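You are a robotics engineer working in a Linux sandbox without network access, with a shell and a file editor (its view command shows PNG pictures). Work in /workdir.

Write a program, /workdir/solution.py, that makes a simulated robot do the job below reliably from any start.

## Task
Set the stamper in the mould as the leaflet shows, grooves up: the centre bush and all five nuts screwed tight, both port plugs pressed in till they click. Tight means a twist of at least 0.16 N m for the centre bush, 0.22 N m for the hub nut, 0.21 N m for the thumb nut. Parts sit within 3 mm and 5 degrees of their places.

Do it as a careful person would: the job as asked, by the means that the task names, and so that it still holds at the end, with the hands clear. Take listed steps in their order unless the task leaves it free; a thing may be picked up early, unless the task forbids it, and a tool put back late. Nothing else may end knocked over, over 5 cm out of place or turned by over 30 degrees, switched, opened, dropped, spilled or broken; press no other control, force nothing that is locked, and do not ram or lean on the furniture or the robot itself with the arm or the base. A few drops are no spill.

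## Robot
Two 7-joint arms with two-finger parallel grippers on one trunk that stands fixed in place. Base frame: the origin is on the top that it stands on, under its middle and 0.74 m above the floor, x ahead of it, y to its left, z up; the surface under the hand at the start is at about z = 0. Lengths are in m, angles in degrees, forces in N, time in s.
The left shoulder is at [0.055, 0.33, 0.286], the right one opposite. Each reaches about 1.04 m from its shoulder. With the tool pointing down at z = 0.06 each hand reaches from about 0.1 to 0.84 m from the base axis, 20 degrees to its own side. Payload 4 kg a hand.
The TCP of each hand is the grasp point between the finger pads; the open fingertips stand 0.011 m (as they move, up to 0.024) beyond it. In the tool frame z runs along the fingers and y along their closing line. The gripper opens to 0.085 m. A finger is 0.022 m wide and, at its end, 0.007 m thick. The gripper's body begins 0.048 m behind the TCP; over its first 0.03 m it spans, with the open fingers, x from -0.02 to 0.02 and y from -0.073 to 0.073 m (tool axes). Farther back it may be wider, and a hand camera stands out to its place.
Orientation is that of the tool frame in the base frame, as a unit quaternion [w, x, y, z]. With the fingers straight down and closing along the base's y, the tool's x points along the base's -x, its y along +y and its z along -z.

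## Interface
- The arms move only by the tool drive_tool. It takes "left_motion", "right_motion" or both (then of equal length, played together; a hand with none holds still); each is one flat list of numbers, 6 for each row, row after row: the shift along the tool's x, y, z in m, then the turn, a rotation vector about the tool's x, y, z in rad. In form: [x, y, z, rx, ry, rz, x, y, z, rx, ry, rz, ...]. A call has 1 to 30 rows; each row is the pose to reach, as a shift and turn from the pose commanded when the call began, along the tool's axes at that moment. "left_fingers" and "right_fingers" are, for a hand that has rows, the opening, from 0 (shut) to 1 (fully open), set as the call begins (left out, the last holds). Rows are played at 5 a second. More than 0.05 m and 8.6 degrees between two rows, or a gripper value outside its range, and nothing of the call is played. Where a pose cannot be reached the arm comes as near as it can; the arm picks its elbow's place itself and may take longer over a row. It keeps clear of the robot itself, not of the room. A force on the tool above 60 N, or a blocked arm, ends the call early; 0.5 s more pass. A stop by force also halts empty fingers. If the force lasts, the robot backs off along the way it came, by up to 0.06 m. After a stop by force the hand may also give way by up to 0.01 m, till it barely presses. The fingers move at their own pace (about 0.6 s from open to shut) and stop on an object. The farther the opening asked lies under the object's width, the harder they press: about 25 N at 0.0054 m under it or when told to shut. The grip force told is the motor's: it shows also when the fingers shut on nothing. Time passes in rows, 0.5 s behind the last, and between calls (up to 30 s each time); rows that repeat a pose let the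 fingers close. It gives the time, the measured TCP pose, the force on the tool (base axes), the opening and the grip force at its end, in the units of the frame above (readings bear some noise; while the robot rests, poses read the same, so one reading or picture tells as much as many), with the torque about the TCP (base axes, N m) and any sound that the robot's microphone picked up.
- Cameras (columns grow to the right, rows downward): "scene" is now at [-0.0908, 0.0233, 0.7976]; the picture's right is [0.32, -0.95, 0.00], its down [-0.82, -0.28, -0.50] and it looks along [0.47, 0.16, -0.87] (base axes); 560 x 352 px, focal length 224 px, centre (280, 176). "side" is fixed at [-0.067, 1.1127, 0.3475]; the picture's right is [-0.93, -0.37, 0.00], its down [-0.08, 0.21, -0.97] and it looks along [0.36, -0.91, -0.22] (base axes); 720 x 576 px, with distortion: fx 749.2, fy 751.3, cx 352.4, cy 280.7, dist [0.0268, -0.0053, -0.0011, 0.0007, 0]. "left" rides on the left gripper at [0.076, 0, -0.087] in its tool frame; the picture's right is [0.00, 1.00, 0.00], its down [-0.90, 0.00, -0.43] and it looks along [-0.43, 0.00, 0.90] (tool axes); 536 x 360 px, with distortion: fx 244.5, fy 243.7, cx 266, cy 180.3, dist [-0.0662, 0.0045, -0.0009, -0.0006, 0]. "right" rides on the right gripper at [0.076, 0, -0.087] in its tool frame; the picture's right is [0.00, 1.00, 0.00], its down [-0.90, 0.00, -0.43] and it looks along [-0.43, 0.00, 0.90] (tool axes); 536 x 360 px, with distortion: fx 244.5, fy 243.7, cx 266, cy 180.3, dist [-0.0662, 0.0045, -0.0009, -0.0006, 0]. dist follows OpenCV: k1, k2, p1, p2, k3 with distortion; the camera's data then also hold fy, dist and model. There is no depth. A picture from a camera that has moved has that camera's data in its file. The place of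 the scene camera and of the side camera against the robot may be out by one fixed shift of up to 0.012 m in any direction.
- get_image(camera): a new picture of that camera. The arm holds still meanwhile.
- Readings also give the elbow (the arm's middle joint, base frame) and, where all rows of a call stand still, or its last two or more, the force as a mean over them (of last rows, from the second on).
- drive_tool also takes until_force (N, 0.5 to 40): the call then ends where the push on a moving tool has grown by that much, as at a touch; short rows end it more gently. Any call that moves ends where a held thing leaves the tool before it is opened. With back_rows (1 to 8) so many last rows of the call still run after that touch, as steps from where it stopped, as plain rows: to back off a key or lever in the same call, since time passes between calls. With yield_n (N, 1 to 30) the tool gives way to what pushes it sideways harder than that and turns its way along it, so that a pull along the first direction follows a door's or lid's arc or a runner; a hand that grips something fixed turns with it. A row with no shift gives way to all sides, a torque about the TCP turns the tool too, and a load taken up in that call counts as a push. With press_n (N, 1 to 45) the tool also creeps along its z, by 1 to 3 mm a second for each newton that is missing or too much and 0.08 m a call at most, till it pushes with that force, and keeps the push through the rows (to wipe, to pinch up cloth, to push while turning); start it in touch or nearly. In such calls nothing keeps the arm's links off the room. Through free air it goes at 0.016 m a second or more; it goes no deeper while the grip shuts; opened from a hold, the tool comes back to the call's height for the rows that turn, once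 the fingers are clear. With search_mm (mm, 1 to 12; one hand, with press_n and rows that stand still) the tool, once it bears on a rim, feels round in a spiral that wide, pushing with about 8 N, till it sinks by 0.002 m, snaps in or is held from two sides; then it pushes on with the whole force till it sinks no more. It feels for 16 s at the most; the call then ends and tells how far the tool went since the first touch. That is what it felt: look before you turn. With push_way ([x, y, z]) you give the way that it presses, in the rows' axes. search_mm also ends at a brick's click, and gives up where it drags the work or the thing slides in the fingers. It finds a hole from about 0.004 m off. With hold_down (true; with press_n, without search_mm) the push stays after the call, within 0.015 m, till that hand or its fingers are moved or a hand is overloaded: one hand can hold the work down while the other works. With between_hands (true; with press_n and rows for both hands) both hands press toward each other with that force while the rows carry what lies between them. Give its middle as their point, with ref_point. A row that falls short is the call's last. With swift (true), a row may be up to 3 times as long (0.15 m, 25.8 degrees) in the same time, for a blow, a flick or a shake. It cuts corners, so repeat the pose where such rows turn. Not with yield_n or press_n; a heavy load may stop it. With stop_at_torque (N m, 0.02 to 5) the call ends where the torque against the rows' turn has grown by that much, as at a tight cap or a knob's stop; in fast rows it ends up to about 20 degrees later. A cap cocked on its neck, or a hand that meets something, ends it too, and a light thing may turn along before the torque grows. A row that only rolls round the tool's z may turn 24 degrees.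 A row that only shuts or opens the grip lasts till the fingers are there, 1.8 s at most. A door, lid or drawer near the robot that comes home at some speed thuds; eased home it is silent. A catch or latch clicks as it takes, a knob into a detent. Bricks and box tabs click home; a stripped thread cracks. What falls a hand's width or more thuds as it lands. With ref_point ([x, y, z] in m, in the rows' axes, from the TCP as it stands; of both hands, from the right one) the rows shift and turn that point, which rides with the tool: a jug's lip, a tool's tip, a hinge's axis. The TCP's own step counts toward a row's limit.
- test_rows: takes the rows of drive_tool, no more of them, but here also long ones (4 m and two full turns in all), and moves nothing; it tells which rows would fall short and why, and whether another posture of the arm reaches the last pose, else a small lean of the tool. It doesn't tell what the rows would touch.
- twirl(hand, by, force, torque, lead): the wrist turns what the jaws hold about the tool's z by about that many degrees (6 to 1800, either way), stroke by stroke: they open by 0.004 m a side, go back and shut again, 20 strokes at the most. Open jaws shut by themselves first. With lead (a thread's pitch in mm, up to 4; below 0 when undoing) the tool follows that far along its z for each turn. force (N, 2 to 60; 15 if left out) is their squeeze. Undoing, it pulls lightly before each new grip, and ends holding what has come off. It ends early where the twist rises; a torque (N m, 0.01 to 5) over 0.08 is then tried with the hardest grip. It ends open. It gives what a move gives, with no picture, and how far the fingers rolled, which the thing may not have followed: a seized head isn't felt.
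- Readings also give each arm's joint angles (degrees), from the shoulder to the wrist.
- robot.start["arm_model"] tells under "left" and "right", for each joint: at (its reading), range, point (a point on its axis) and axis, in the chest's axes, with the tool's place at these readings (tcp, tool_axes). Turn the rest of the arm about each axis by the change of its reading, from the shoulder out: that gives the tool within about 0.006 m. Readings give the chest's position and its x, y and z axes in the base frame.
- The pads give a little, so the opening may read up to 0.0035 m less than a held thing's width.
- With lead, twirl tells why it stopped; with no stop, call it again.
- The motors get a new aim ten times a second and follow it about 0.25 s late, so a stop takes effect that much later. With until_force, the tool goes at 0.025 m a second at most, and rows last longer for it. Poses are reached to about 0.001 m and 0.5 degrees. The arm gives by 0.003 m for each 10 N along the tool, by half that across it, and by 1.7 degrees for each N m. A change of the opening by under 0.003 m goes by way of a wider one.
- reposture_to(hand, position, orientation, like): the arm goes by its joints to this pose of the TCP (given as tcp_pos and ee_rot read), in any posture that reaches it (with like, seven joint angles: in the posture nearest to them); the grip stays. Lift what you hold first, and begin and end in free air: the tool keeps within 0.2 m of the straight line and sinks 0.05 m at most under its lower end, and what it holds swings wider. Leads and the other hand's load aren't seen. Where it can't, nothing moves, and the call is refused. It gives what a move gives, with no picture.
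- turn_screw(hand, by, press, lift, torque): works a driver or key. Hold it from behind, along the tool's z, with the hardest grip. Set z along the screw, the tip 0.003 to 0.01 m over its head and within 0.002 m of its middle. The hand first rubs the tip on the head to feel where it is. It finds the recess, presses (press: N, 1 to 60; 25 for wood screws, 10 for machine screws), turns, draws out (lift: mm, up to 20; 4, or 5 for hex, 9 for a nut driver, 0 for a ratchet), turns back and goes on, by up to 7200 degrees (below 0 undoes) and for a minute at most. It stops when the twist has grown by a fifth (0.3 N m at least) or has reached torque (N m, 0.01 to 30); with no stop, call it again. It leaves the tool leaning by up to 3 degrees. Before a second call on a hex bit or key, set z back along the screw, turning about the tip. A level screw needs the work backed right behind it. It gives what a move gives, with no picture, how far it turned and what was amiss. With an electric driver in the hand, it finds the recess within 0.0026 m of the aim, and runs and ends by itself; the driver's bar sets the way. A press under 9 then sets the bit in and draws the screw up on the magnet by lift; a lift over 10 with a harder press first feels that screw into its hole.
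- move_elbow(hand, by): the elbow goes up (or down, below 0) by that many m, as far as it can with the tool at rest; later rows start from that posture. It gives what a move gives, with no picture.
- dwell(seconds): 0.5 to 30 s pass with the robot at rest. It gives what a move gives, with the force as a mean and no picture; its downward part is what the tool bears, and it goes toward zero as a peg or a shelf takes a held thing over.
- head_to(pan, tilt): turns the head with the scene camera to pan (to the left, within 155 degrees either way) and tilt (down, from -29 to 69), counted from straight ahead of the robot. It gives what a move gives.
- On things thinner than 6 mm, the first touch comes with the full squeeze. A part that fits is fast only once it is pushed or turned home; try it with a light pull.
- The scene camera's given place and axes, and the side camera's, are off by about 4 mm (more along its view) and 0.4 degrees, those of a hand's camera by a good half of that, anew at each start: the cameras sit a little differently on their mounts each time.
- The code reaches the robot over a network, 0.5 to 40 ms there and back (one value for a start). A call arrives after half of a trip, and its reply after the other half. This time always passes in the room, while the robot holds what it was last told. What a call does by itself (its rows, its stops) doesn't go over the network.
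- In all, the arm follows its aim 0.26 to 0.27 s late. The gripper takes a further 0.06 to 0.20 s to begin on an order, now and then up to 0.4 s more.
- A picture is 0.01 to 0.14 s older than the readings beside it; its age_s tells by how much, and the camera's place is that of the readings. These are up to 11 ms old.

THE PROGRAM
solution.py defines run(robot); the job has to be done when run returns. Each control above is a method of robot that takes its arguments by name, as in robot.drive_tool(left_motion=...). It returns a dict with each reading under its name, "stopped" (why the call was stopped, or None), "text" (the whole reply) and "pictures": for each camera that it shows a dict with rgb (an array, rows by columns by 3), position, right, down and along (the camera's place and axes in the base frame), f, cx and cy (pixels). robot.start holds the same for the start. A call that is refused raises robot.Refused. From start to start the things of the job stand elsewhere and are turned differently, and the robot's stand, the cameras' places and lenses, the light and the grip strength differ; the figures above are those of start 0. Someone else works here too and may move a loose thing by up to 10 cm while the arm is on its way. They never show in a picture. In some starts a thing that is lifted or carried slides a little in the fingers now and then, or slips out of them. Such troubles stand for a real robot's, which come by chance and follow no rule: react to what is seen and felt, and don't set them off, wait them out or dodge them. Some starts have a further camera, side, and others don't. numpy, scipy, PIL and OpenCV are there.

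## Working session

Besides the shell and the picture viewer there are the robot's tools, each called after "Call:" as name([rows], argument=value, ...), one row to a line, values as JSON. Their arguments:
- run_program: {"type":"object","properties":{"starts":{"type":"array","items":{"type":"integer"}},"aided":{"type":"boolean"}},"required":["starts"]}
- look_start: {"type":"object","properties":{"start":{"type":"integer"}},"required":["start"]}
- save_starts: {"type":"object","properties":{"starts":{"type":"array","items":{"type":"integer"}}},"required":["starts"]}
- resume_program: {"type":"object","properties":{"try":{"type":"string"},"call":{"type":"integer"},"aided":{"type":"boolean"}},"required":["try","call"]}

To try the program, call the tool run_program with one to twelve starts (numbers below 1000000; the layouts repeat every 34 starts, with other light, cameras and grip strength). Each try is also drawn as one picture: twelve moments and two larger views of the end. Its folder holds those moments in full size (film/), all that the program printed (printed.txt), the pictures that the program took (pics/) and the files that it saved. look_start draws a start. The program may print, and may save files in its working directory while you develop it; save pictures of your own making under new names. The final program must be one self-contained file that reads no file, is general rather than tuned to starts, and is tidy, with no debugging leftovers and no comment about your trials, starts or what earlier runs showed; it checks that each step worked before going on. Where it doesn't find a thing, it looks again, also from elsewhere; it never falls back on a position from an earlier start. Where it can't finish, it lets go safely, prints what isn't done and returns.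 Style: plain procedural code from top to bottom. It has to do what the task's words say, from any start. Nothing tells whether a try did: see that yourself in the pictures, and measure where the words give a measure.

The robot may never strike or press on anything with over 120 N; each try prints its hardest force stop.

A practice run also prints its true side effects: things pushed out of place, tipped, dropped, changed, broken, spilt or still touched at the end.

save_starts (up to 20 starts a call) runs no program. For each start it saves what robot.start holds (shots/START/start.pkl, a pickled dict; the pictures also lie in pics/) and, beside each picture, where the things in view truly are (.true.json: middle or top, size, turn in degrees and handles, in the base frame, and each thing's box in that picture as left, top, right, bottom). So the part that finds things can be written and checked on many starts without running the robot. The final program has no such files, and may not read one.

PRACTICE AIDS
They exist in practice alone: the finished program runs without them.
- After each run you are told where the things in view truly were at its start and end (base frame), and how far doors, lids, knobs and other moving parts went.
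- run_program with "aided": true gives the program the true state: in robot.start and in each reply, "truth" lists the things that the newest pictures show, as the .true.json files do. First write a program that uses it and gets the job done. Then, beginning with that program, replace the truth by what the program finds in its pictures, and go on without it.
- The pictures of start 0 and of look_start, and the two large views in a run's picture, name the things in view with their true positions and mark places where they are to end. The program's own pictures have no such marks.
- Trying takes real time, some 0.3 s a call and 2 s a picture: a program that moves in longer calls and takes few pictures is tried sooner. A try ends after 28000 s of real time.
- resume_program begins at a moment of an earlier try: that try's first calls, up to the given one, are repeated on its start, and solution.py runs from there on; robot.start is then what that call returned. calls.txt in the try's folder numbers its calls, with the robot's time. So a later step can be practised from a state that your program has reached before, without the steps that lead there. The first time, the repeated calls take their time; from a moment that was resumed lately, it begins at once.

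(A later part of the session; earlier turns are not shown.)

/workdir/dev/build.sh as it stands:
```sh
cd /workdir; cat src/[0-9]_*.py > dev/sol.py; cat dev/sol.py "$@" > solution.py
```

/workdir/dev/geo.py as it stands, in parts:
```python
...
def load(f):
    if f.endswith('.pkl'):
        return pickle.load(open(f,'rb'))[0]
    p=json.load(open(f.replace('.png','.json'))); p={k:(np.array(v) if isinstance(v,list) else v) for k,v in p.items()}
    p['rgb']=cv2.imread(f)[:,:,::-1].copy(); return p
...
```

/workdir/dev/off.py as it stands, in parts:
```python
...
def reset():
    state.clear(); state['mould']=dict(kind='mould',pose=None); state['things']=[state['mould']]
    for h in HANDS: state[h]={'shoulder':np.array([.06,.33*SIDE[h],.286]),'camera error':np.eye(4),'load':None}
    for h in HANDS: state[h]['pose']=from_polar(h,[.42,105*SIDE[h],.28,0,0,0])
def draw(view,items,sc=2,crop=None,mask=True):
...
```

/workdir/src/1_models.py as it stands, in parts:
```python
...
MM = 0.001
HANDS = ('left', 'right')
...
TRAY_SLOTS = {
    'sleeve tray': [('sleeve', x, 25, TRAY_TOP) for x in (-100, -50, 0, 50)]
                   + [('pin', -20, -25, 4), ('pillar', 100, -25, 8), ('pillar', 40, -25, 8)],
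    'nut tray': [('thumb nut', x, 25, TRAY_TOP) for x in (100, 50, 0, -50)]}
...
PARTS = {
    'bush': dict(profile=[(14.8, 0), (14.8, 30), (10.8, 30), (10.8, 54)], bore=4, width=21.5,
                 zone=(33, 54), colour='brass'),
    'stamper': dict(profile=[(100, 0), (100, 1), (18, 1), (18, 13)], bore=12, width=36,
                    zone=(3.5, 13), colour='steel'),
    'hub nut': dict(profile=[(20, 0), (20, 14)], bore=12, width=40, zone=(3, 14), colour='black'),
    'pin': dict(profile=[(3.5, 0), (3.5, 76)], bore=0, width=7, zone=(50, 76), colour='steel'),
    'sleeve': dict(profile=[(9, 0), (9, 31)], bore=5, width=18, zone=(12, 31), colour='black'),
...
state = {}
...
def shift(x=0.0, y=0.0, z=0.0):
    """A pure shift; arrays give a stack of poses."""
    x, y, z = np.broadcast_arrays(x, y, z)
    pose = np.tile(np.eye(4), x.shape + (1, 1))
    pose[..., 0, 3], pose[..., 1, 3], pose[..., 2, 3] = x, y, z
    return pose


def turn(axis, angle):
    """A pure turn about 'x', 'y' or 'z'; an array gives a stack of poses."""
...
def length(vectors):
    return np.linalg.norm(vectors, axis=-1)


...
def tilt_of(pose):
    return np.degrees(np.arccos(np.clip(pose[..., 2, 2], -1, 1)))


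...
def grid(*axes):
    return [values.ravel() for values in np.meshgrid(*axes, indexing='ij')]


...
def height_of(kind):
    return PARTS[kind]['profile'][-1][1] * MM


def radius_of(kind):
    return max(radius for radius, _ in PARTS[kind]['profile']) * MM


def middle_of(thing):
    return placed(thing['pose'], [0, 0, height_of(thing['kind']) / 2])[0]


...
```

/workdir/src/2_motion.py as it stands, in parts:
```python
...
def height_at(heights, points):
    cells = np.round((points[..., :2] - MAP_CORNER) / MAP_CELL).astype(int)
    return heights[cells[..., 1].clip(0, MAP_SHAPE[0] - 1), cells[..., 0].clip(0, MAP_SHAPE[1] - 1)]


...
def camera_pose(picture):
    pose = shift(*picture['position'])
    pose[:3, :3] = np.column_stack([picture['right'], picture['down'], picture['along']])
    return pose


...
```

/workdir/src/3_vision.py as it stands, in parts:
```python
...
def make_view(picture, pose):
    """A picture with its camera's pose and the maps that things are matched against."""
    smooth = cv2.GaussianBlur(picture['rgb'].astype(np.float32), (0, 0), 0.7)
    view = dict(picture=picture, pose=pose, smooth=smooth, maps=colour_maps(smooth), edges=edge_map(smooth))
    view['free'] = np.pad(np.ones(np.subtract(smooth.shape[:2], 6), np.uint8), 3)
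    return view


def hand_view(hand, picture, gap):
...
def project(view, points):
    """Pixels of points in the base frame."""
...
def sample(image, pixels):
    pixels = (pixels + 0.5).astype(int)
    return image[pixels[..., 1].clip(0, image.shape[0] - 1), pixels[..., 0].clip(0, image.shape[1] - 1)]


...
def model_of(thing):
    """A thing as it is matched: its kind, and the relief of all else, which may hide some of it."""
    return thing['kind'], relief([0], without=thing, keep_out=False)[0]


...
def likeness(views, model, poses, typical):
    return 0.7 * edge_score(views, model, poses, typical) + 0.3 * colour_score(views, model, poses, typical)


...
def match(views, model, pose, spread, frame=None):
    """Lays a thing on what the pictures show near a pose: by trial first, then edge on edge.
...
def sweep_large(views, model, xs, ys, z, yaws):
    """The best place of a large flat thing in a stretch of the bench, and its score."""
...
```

View /tmp/m.png

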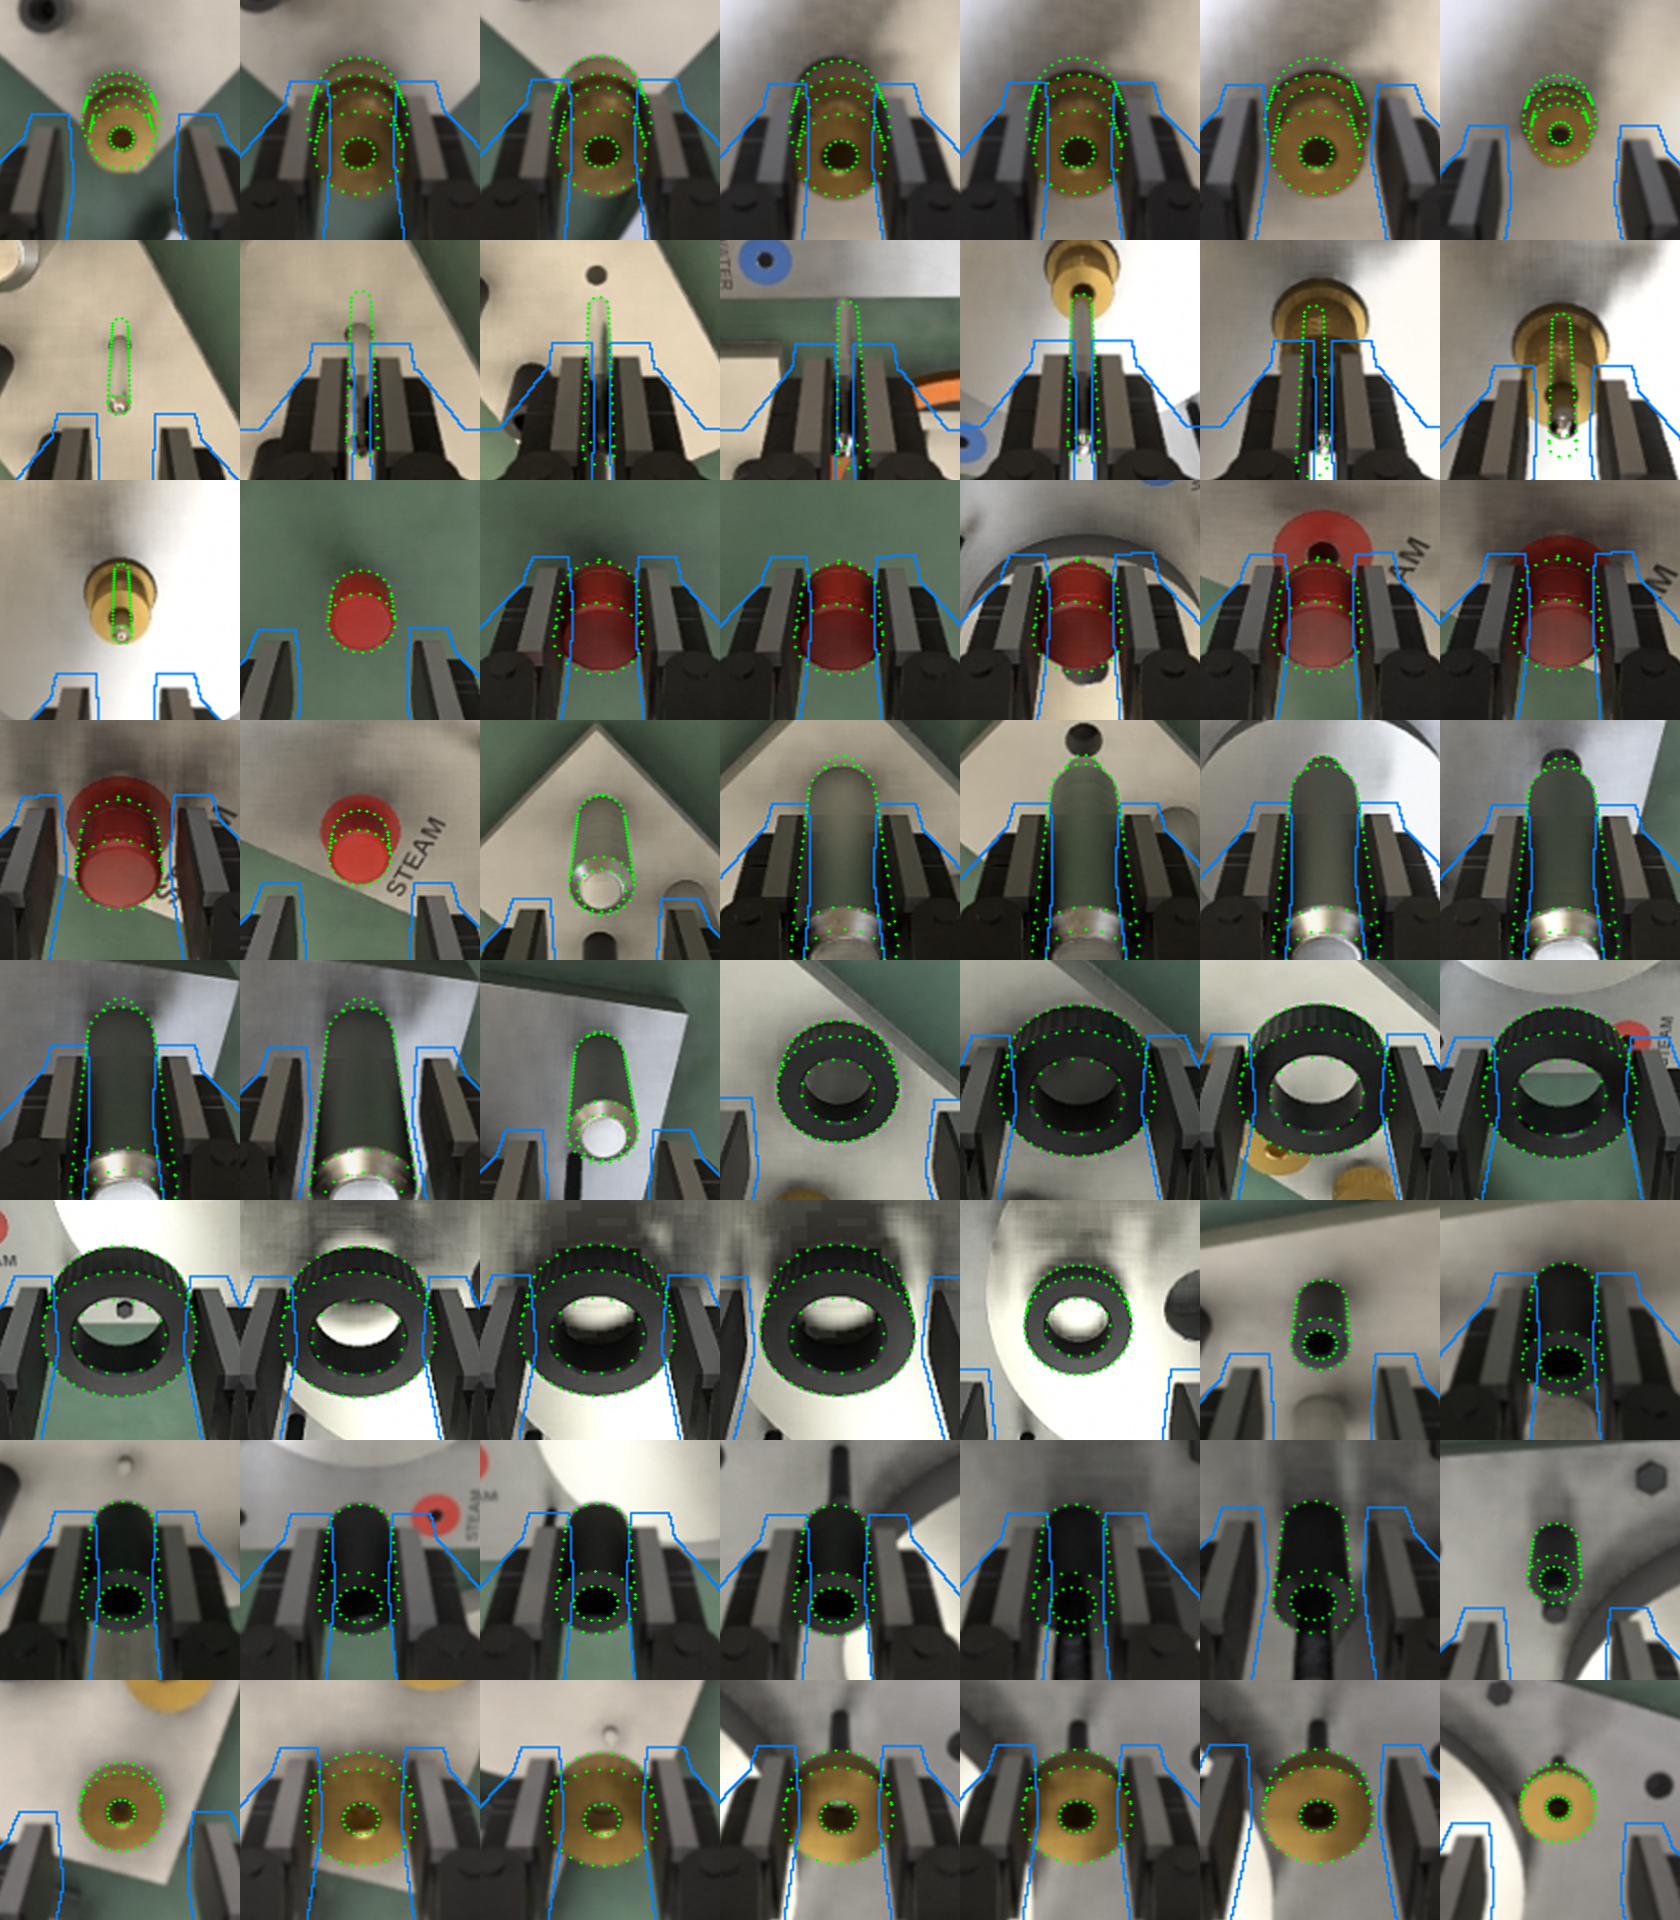

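```bash
cd /workdir; python3 - <<'E'
f='src/1_models.py'; s=open(f).read()
s=s.replace("'pin': dict(profile=[(3.5, 0), (3.5, 76)], bore=0, width=7, zone=(50, 76), colour='steel'),","'pin': dict(profile=[(2, 0), (3.5, 3), (3.5, 73), (2, 76)], bore=0, width=7,\n                zone=(50, 73), colour='steel'),")
open(f,'w').write(s)
f='src/3_vision.py'; s=open(f).read()
s+='''

def resting_poses(kind):
    """The ways that a small part can rest with its middle over the origin: upright, upside down, lying."""
    height = height_of(kind)
    lying = shift(z=radius_of(kind)) @ turn('z', np.arange(0, 360, 10 if height > 0.06 else 20)) @ turn('y', 90)
    return np.concatenate([[np.eye(4), shift(z=height) @ turn('y', 180)], lying @ shift(z=-height / 2)])


def sweep_small(views, part, centre, radius):
    """The likeliest poses of a small part within a radius, each with its match, best first."""
    model = kind, heights = model_of(part)
    spots = np.column_stack(grid(*[np.arange(-radius, radius, 0.003)] * 2, [0])) + centre
    spots[:, 2] = height_at(heights, spots)
    hue = count = 0
    for view in views:
        pixels = project(view, spots + [0, 0, radius_of(kind)])
        free = sample(view['free'], pixels)
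        hue += free * sample(cv2.blur(view['maps'][PARTS[kind]['colour']], (9, 9)), pixels)
        count += free
    likely = (hue > 0.2 * count) & (count >= min(2, len(views)))
    for other in state['things']:
        if other['kind'] == kind and other is not part and other['pose'] is not None:
            likely &= length(spots[:, :2] - middle_of(other)[:2]) > 1.7 * radius_of(kind)
    spots, found = spots[likely], []
    _, tiles = np.unique(np.round(spots / [0.04, 0.04, 0.005]), axis=0, return_inverse=True)
    for tile in np.unique(tiles):
        stacks = shift(*spots[tiles == tile].T) @ resting_poses(kind)[:, None]
        scores = np.array([likeness(views, model, poses, poses[len(poses) // 2]) for poses in stacks])
        found += [(scores[i].max(), stacks[i, scores[i].argmax()]) for i in np.argsort(-scores.max(1))[:3]]
    found.sort(key=lambda entry: -entry[0])
    return sorted([match(views, model, pose, (2, 2, 2, 4, 4, 6)) for _, pose in found[:8]], key=lambda entry: -entry[1])
'''
open(f,'w').write(s)
E
sh dev/build.sh; cat >> dev/off.py <<'E'
NAMES={'bush':'centre bush','stamper':'nickel stamper','hub nut':'hub nut','pin':'centre pin','sleeve':'spacer sleeve','ring':'clamp ring','thumb nut':'thumb nut','pillar':'guide pillar','red plug':'red port plug','blue plug':'blue port plug'}
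def terr(T,k,P):
    c=middle_of(dict(kind=k,pose=P)); T=[t for t in T if t['name']==NAMES[k]]
    if not T: return f'{c*1000} tilt {tilt_of(P):.0f}'
    t=min(T,key=lambda t:length(t['centre']-c)); return f"{np.round((c-t['centre'])*1000,1)} tilt {tilt_of(P):.0f}/{t['tilt']}"
E
cat > dev/t4.py <<'E'
from off import *
CAL=pickle.load(open('/workdir/dev/cal14.pkl','rb')); ims=[]
for s in sys.argv[1:]:
    reset(); D=[k for k in CAL if isinstance(k,str) and k.endswith('start'+s)][0]; state['mould']['pose']=M=CAL[D]; V=[]
    for h in HANDS:
        state[h]['camera error']=CAL[D,h]
        for i in range(3):
            p,r=pickle.load(open(f'{D}/s{h}{i}.pkl','rb')); V.append(hand_view(h,p,.085))
    T=json.load(open(f'/workdir/shots/{s}/pics/000_scene.true.json'))['things']; print('==',s)
    for k,z,yaws in(('sleeve tray',0,np.arange(0,360,8)),('nut tray',0,np.arange(0,360,8)),('ring',.025,np.arange(0,90,8)),('stamper',.044,[0])):
        t0=time.time(); th=dict(kind=k,pose=None); m=model_of(th); P,sc=sweep_large(V,m,(.08,.62),(M[1,3]-.65,M[1,3]+.65),z,yaws); th['pose'],f=match(V,m,P,(4,4,0,0,0,2)); state['things'].append(th)
        o=''
        for kk,x,y,zz in TRAY_SLOTS.get(k,[]): state['things'].append(dict(kind=kk,pose=th['pose']@shift(x*MM,y*MM,zz*MM))); o=terr(T,kk,state['things'][-1]['pose'])
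        print(k,'%.2f %.2f'%(sc,f),o or terr(T,k,th['pose']),'%.0fs'%(time.time()-t0))
    for k in('bush','hub nut','red plug','blue plug'):
        t0=time.time(); th=dict(kind=k,pose=None); R=sweep_small(V,th,M[:3,3],.65); th['pose']=R[0][0]; state['things'].append(th)
        print(k,terr(T,k,R[0][0]),' '.join('%.2f/%.0f/%.0f'%(f,tilt_of(P),length(P[:2,3]-R[0][0][:2,3])*1000) for P,f in R[:5]),'%.0fs'%(time.time()-t0))
    ims+=[draw(v,[(t['kind'],t['pose']) for t in state['things']],sc=1) for v in V]
tile(ims[:12],3)
E
cd dev; timeout 550 python3 t4.py 0 6
```

```text
== 0
sleeve tray 0.77 0.94 [0.4 0.2 0. ] tilt 0/0 11s
nut tray 0.79 1.00 [1.2 0.6 0. ] tilt 0/0 11s
ring 1.00 1.06 [0.3 1.  0. ] tilt 0/0 2s
stamper 0.92 1.01 [-0.1  1.7 -0.5] tilt 0/0 0s
bush [0.  0.3 0.4] tilt 1/0 0.91/1/0 0.65/173/3 0.48/91/17 0.47/84/13 0.46/85/15 10s
hub nut [1.9 0.2 0.6] tilt 0/0 0.95/0/0 0.94/0/0 0.94/180/0 0.94/180/0 0.74/89/11 19s
red plug [-3.9 -6.6 -8.4] tilt 5/7 0.70/5/0 0.60/94/25 0.56/93/22 0.49/86/12 0.46/88/589 4s
blue plug [315.76  88.09  37.32] tilt 87 0.50/87/0 0.47/90/37 0.46/89/42 0.45/87/42 0.44/88/33 2s
== 6
sleeve tray 0.77 0.96 [-0.9  1.6  0. ] tilt 0/0 10s
nut tray 0.83 1.01 [-0.1  1.5  0. ] tilt 0/0 11s
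ring 1.00 1.06 [-1.1  0.4  0. ] tilt 0/0 2s
stamper 0.92 0.98 [-0.5  0.2 -0.5] tilt 0/0 1s
bush [-1.6  1.  -0.2] tilt 1/0 0.92/1/0 0.71/173/2 0.57/91/527 0.55/88/15 0.46/90/519 10s
hub nut [ -0.7 561.8  13.8] tilt 91/0 0.54/91/0 0.53/92/14 0.53/89/4 0.50/87/4 0.48/91/10 16s
red plug [-1.3  1.5  0.5] tilt 177/180 0.91/177/0 0.90/177/1 0.71/93/26 0.70/92/24 0.69/90/21 3s
blue plug [ 305.95 -272.99   17.26] tilt 2 0.92/2/0 0.56/180/3 0.53/89/9 0.53/89/11 0.51/88/29 3s
```

View /tmp/m.png

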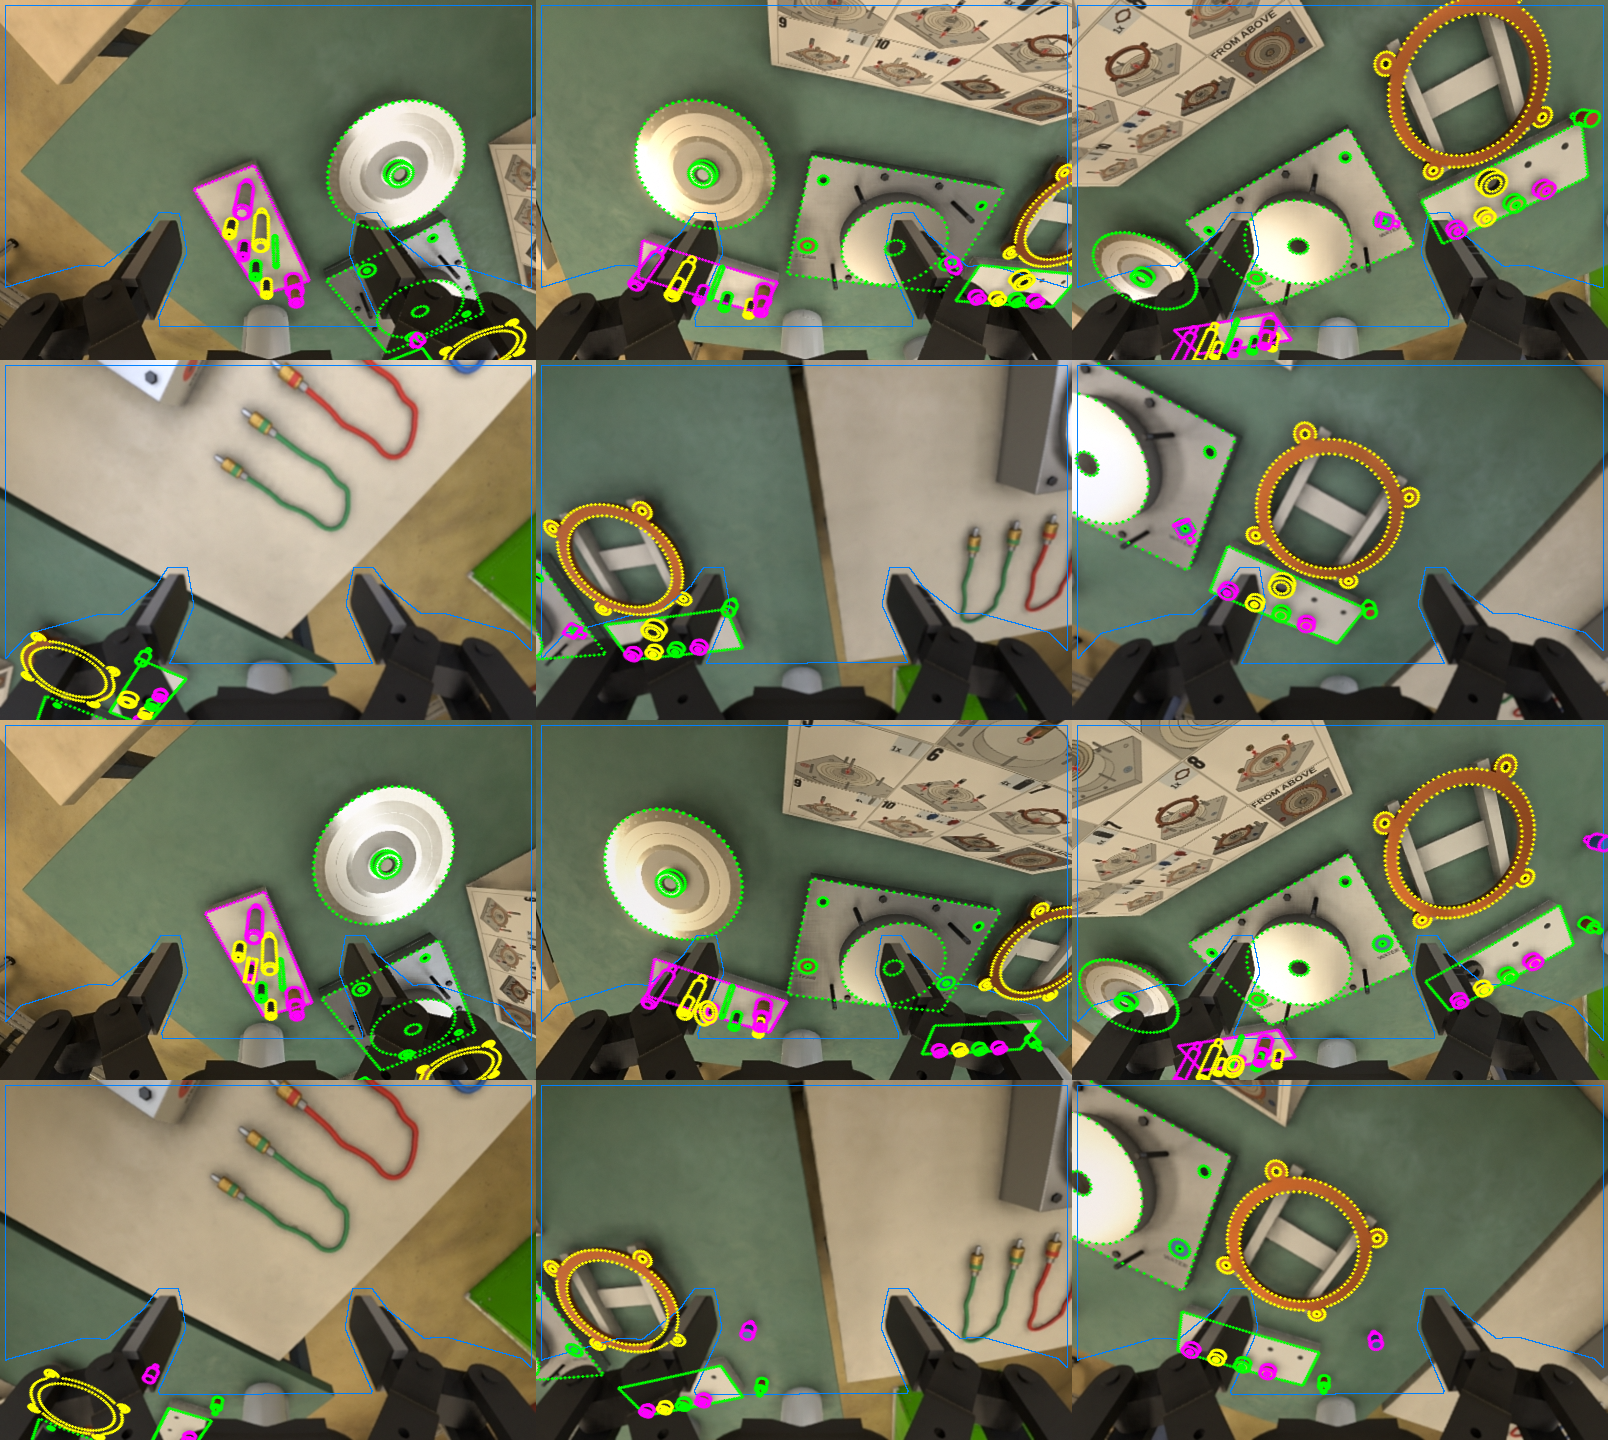

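```bash
cd /workdir/dev; cat > /tmp/a.py <<'E'
import sys; sys.path.insert(0,'/workdir/dev')
from off import *
CAL=pickle.load(open('/workdir/dev/cal14.pkl','rb')); ims=[]
for s in('0','20'):
    reset(); D=[k for k in CAL if isinstance(k,str) and k.endswith('start'+s)][0]; state['mould']['pose']=M=CAL[D]; V=[]
    T=json.load(open(f'/workdir/shots/{s}/pics/000_scene.true.json'))['things']; t=[t for t in T if 'red' in t['name']][0]; c=np.array(t['centre']); print(t)
    for h in HANDS:
        state[h]['camera error']=CAL[D,h]
        for n in [f's{h}{i}' for i in range(3)]+[f'{h}{i}' for i in range(3)]:
            p,r=pickle.load(open(f'{D}/{n}.pkl','rb')); v=hand_view(h,p,.085)
            if sample(v['free'],project(v,c)): V.append(v)
    th=dict(kind='red plug',pose=None); P,f=match(V,model_of(th),shift(*c)@shift(z=-.017),(4,4,4,10,10,0)); print(terr(T,'red plug',P),f)
    ims+=[draw(v,[('red plug',P)],sc=5,crop=(project(v,c),28),mask=False) for v in V[:4]]
    st=pickle.load(open(f'/workdir/shots/{s}/start.pkl','rb'))
    for n in('scene','side'):
        if n in st['pictures']: p=st['pictures'][n]; v=make_view(p,camera_pose(p)); ims.append(draw(v,[],sc=5,crop=(project(v,c),28),mask=False))
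tile(ims,5)
# blue plugs in all scene pictures
for s in range(34):
    st=pickle.load(open(f'/workdir/shots/{s}/start.pkl','rb')); p=st['pictures']['scene']; v=make_view(p,camera_pose(p)); reset()
    M,_=sweep_large([v],model_of(state['mould']),(.28,.4),(-.3,.3),0,[0]); o=[]
    n,l,stt,cen=cv2.connectedComponentsWithStats((v['maps']['blue']>.5).astype(np.uint8))
    for i in range(1,n):
        q=geo.onz(p,cen[i],.02)[0]; r=q-M[:3,3]
        if stt[i,4]>8 and abs(r[1])<.68 and -.1<q[0]<.55 and length(r[:2]-[-.045,-.135])>.03: o.append(np.round(r[:2]*1000).astype(int).tolist())
    T=json.load(open(f'/workdir/shots/{s}/pics/000_scene.true.json'))['things']; t=[t for t in T if 'red' in t['name']]
    print(s,np.round(M[:2,3],2),'blue',o,'red',[np.round((np.array(x['centre'])-M[:3,3])[:2]*1000).astype(int).tolist() for x in t],end=' | ')
E
python3 /tmp/a.py
```

```text
{'name': 'red port plug', 'centre': [0.326, -0.235, 0.028], 'size': [0.022, 0.021, 0.034], 'yaw': 32.0, 'tilt': 7, 'foot_top_z': [0.009, 0.047], 'box': [383, 202, 391, 210]}
[ 0.9 -0.6 -0.2] tilt 7/7 0.9095688933508623
{'name': 'red port plug', 'centre': [0.105, -0.228, 0.028], 'size': [0.022, 0.021, 0.034], 'yaw': -173.0, 'tilt': 6, 'foot_top_z': [0.01, 0.047], 'box': [381, 257, 391, 265]}
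[ 0.5 -0.5 -0.2] tilt 5/6 0.6633247474765519
0 [0.36 0.22] blue [[-195, -220]] red [[-35, -457]] | 1 [0.36 0.02] blue [[-46, -485]] red [[53, -445]] | 2 [ 0.38 -0.17] blue [] red [[35, -177]] | 3 [ 0.36 -0.28] blue [[-170, -131]] red [[-243, -439]] | 4 [ 0.37 -0.28] blue [] red [[-172, -31]] | 5 [0.37 0.08] blue [[-179, -311]] red [[-184, -229]] | 6 [0.36 0.24] blue [[-49, -507]] red [[-223, -497]] | 7 [0.36 0.23] blue [[-176, -472]] red [[-175, -120]] | 8 [ 0.3  -0.07] blue [] red [[-60, -501]] | 9 [0.36 0.23] blue [[-5, -200]] red [[-217, -414]] | 10 [ 0.36 -0.18] blue [[-181, -224]] red [[-54, -466]] | 11 [ 0.37 -0.17] blue [] red [[-198, -165]] | 12 [0.36 0.08] blue [[-217, -192]] red [[-156, -71]] | 13 [ 0.36 -0.17] blue [[-172, -220]] red [[-202, -410]] | 14 [ 0.34 -0.12] blue [] red [[53, -171]] | 15 [ 0.37 -0.17] blue [[-202, -157]] red [[-18, -201]] | 16 [ 0.37 -0.17] blue [] red [[-16, -468]] | 17 [ 0.35 -0.06] blue [] red [[-153, -97]] | 18 [0.36 0.03] blue [[-180, -390]] red [[-146, -159]] | 19 [ 0.36 -0.02] blue [[-217, -265]] red [[-226, -78]] | 20 [0.36 0.23] blue [[-19, -450]] red [[-256, -453]] | 21 [ 0.35 -0.17] blue [] red [[-171, -225]] | 22 [ 0.35 -0.27] blue [] red [[142, -176]] | 23 [0.36 0.24] blue [[-10, -490]] red [[-91, -491]] | 24 [ 0.37 -0.18] blue [] red [[-15, -472]] | 25 [ 0.36 -0.28] blue [] red [[-46, -280]] | 26 [0.38 0.03] blue [[-175, -103]] red [[-6, -545]] | 27 [ 0.38 -0.07] blue [] red [[-191, -110]] | 28 [ 0.36 -0.07] blue [] red [[-191, -269]] | 29 [0.37 0.23] blue [[-80, -171]] red [[-235, -290]] | 30 [ 0.36 -0.12] blue [[-49, -484]] red [[-188, -415]] | 31 [ 0.37 -0.28] blue [] red [[-224, -322]] | 32 [0.31 0.03] blue [[-215, -218]] red [[-141, -477]] | 33 [ 0.36 -0.17] blue [] red [[-2, -447]] | 
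```

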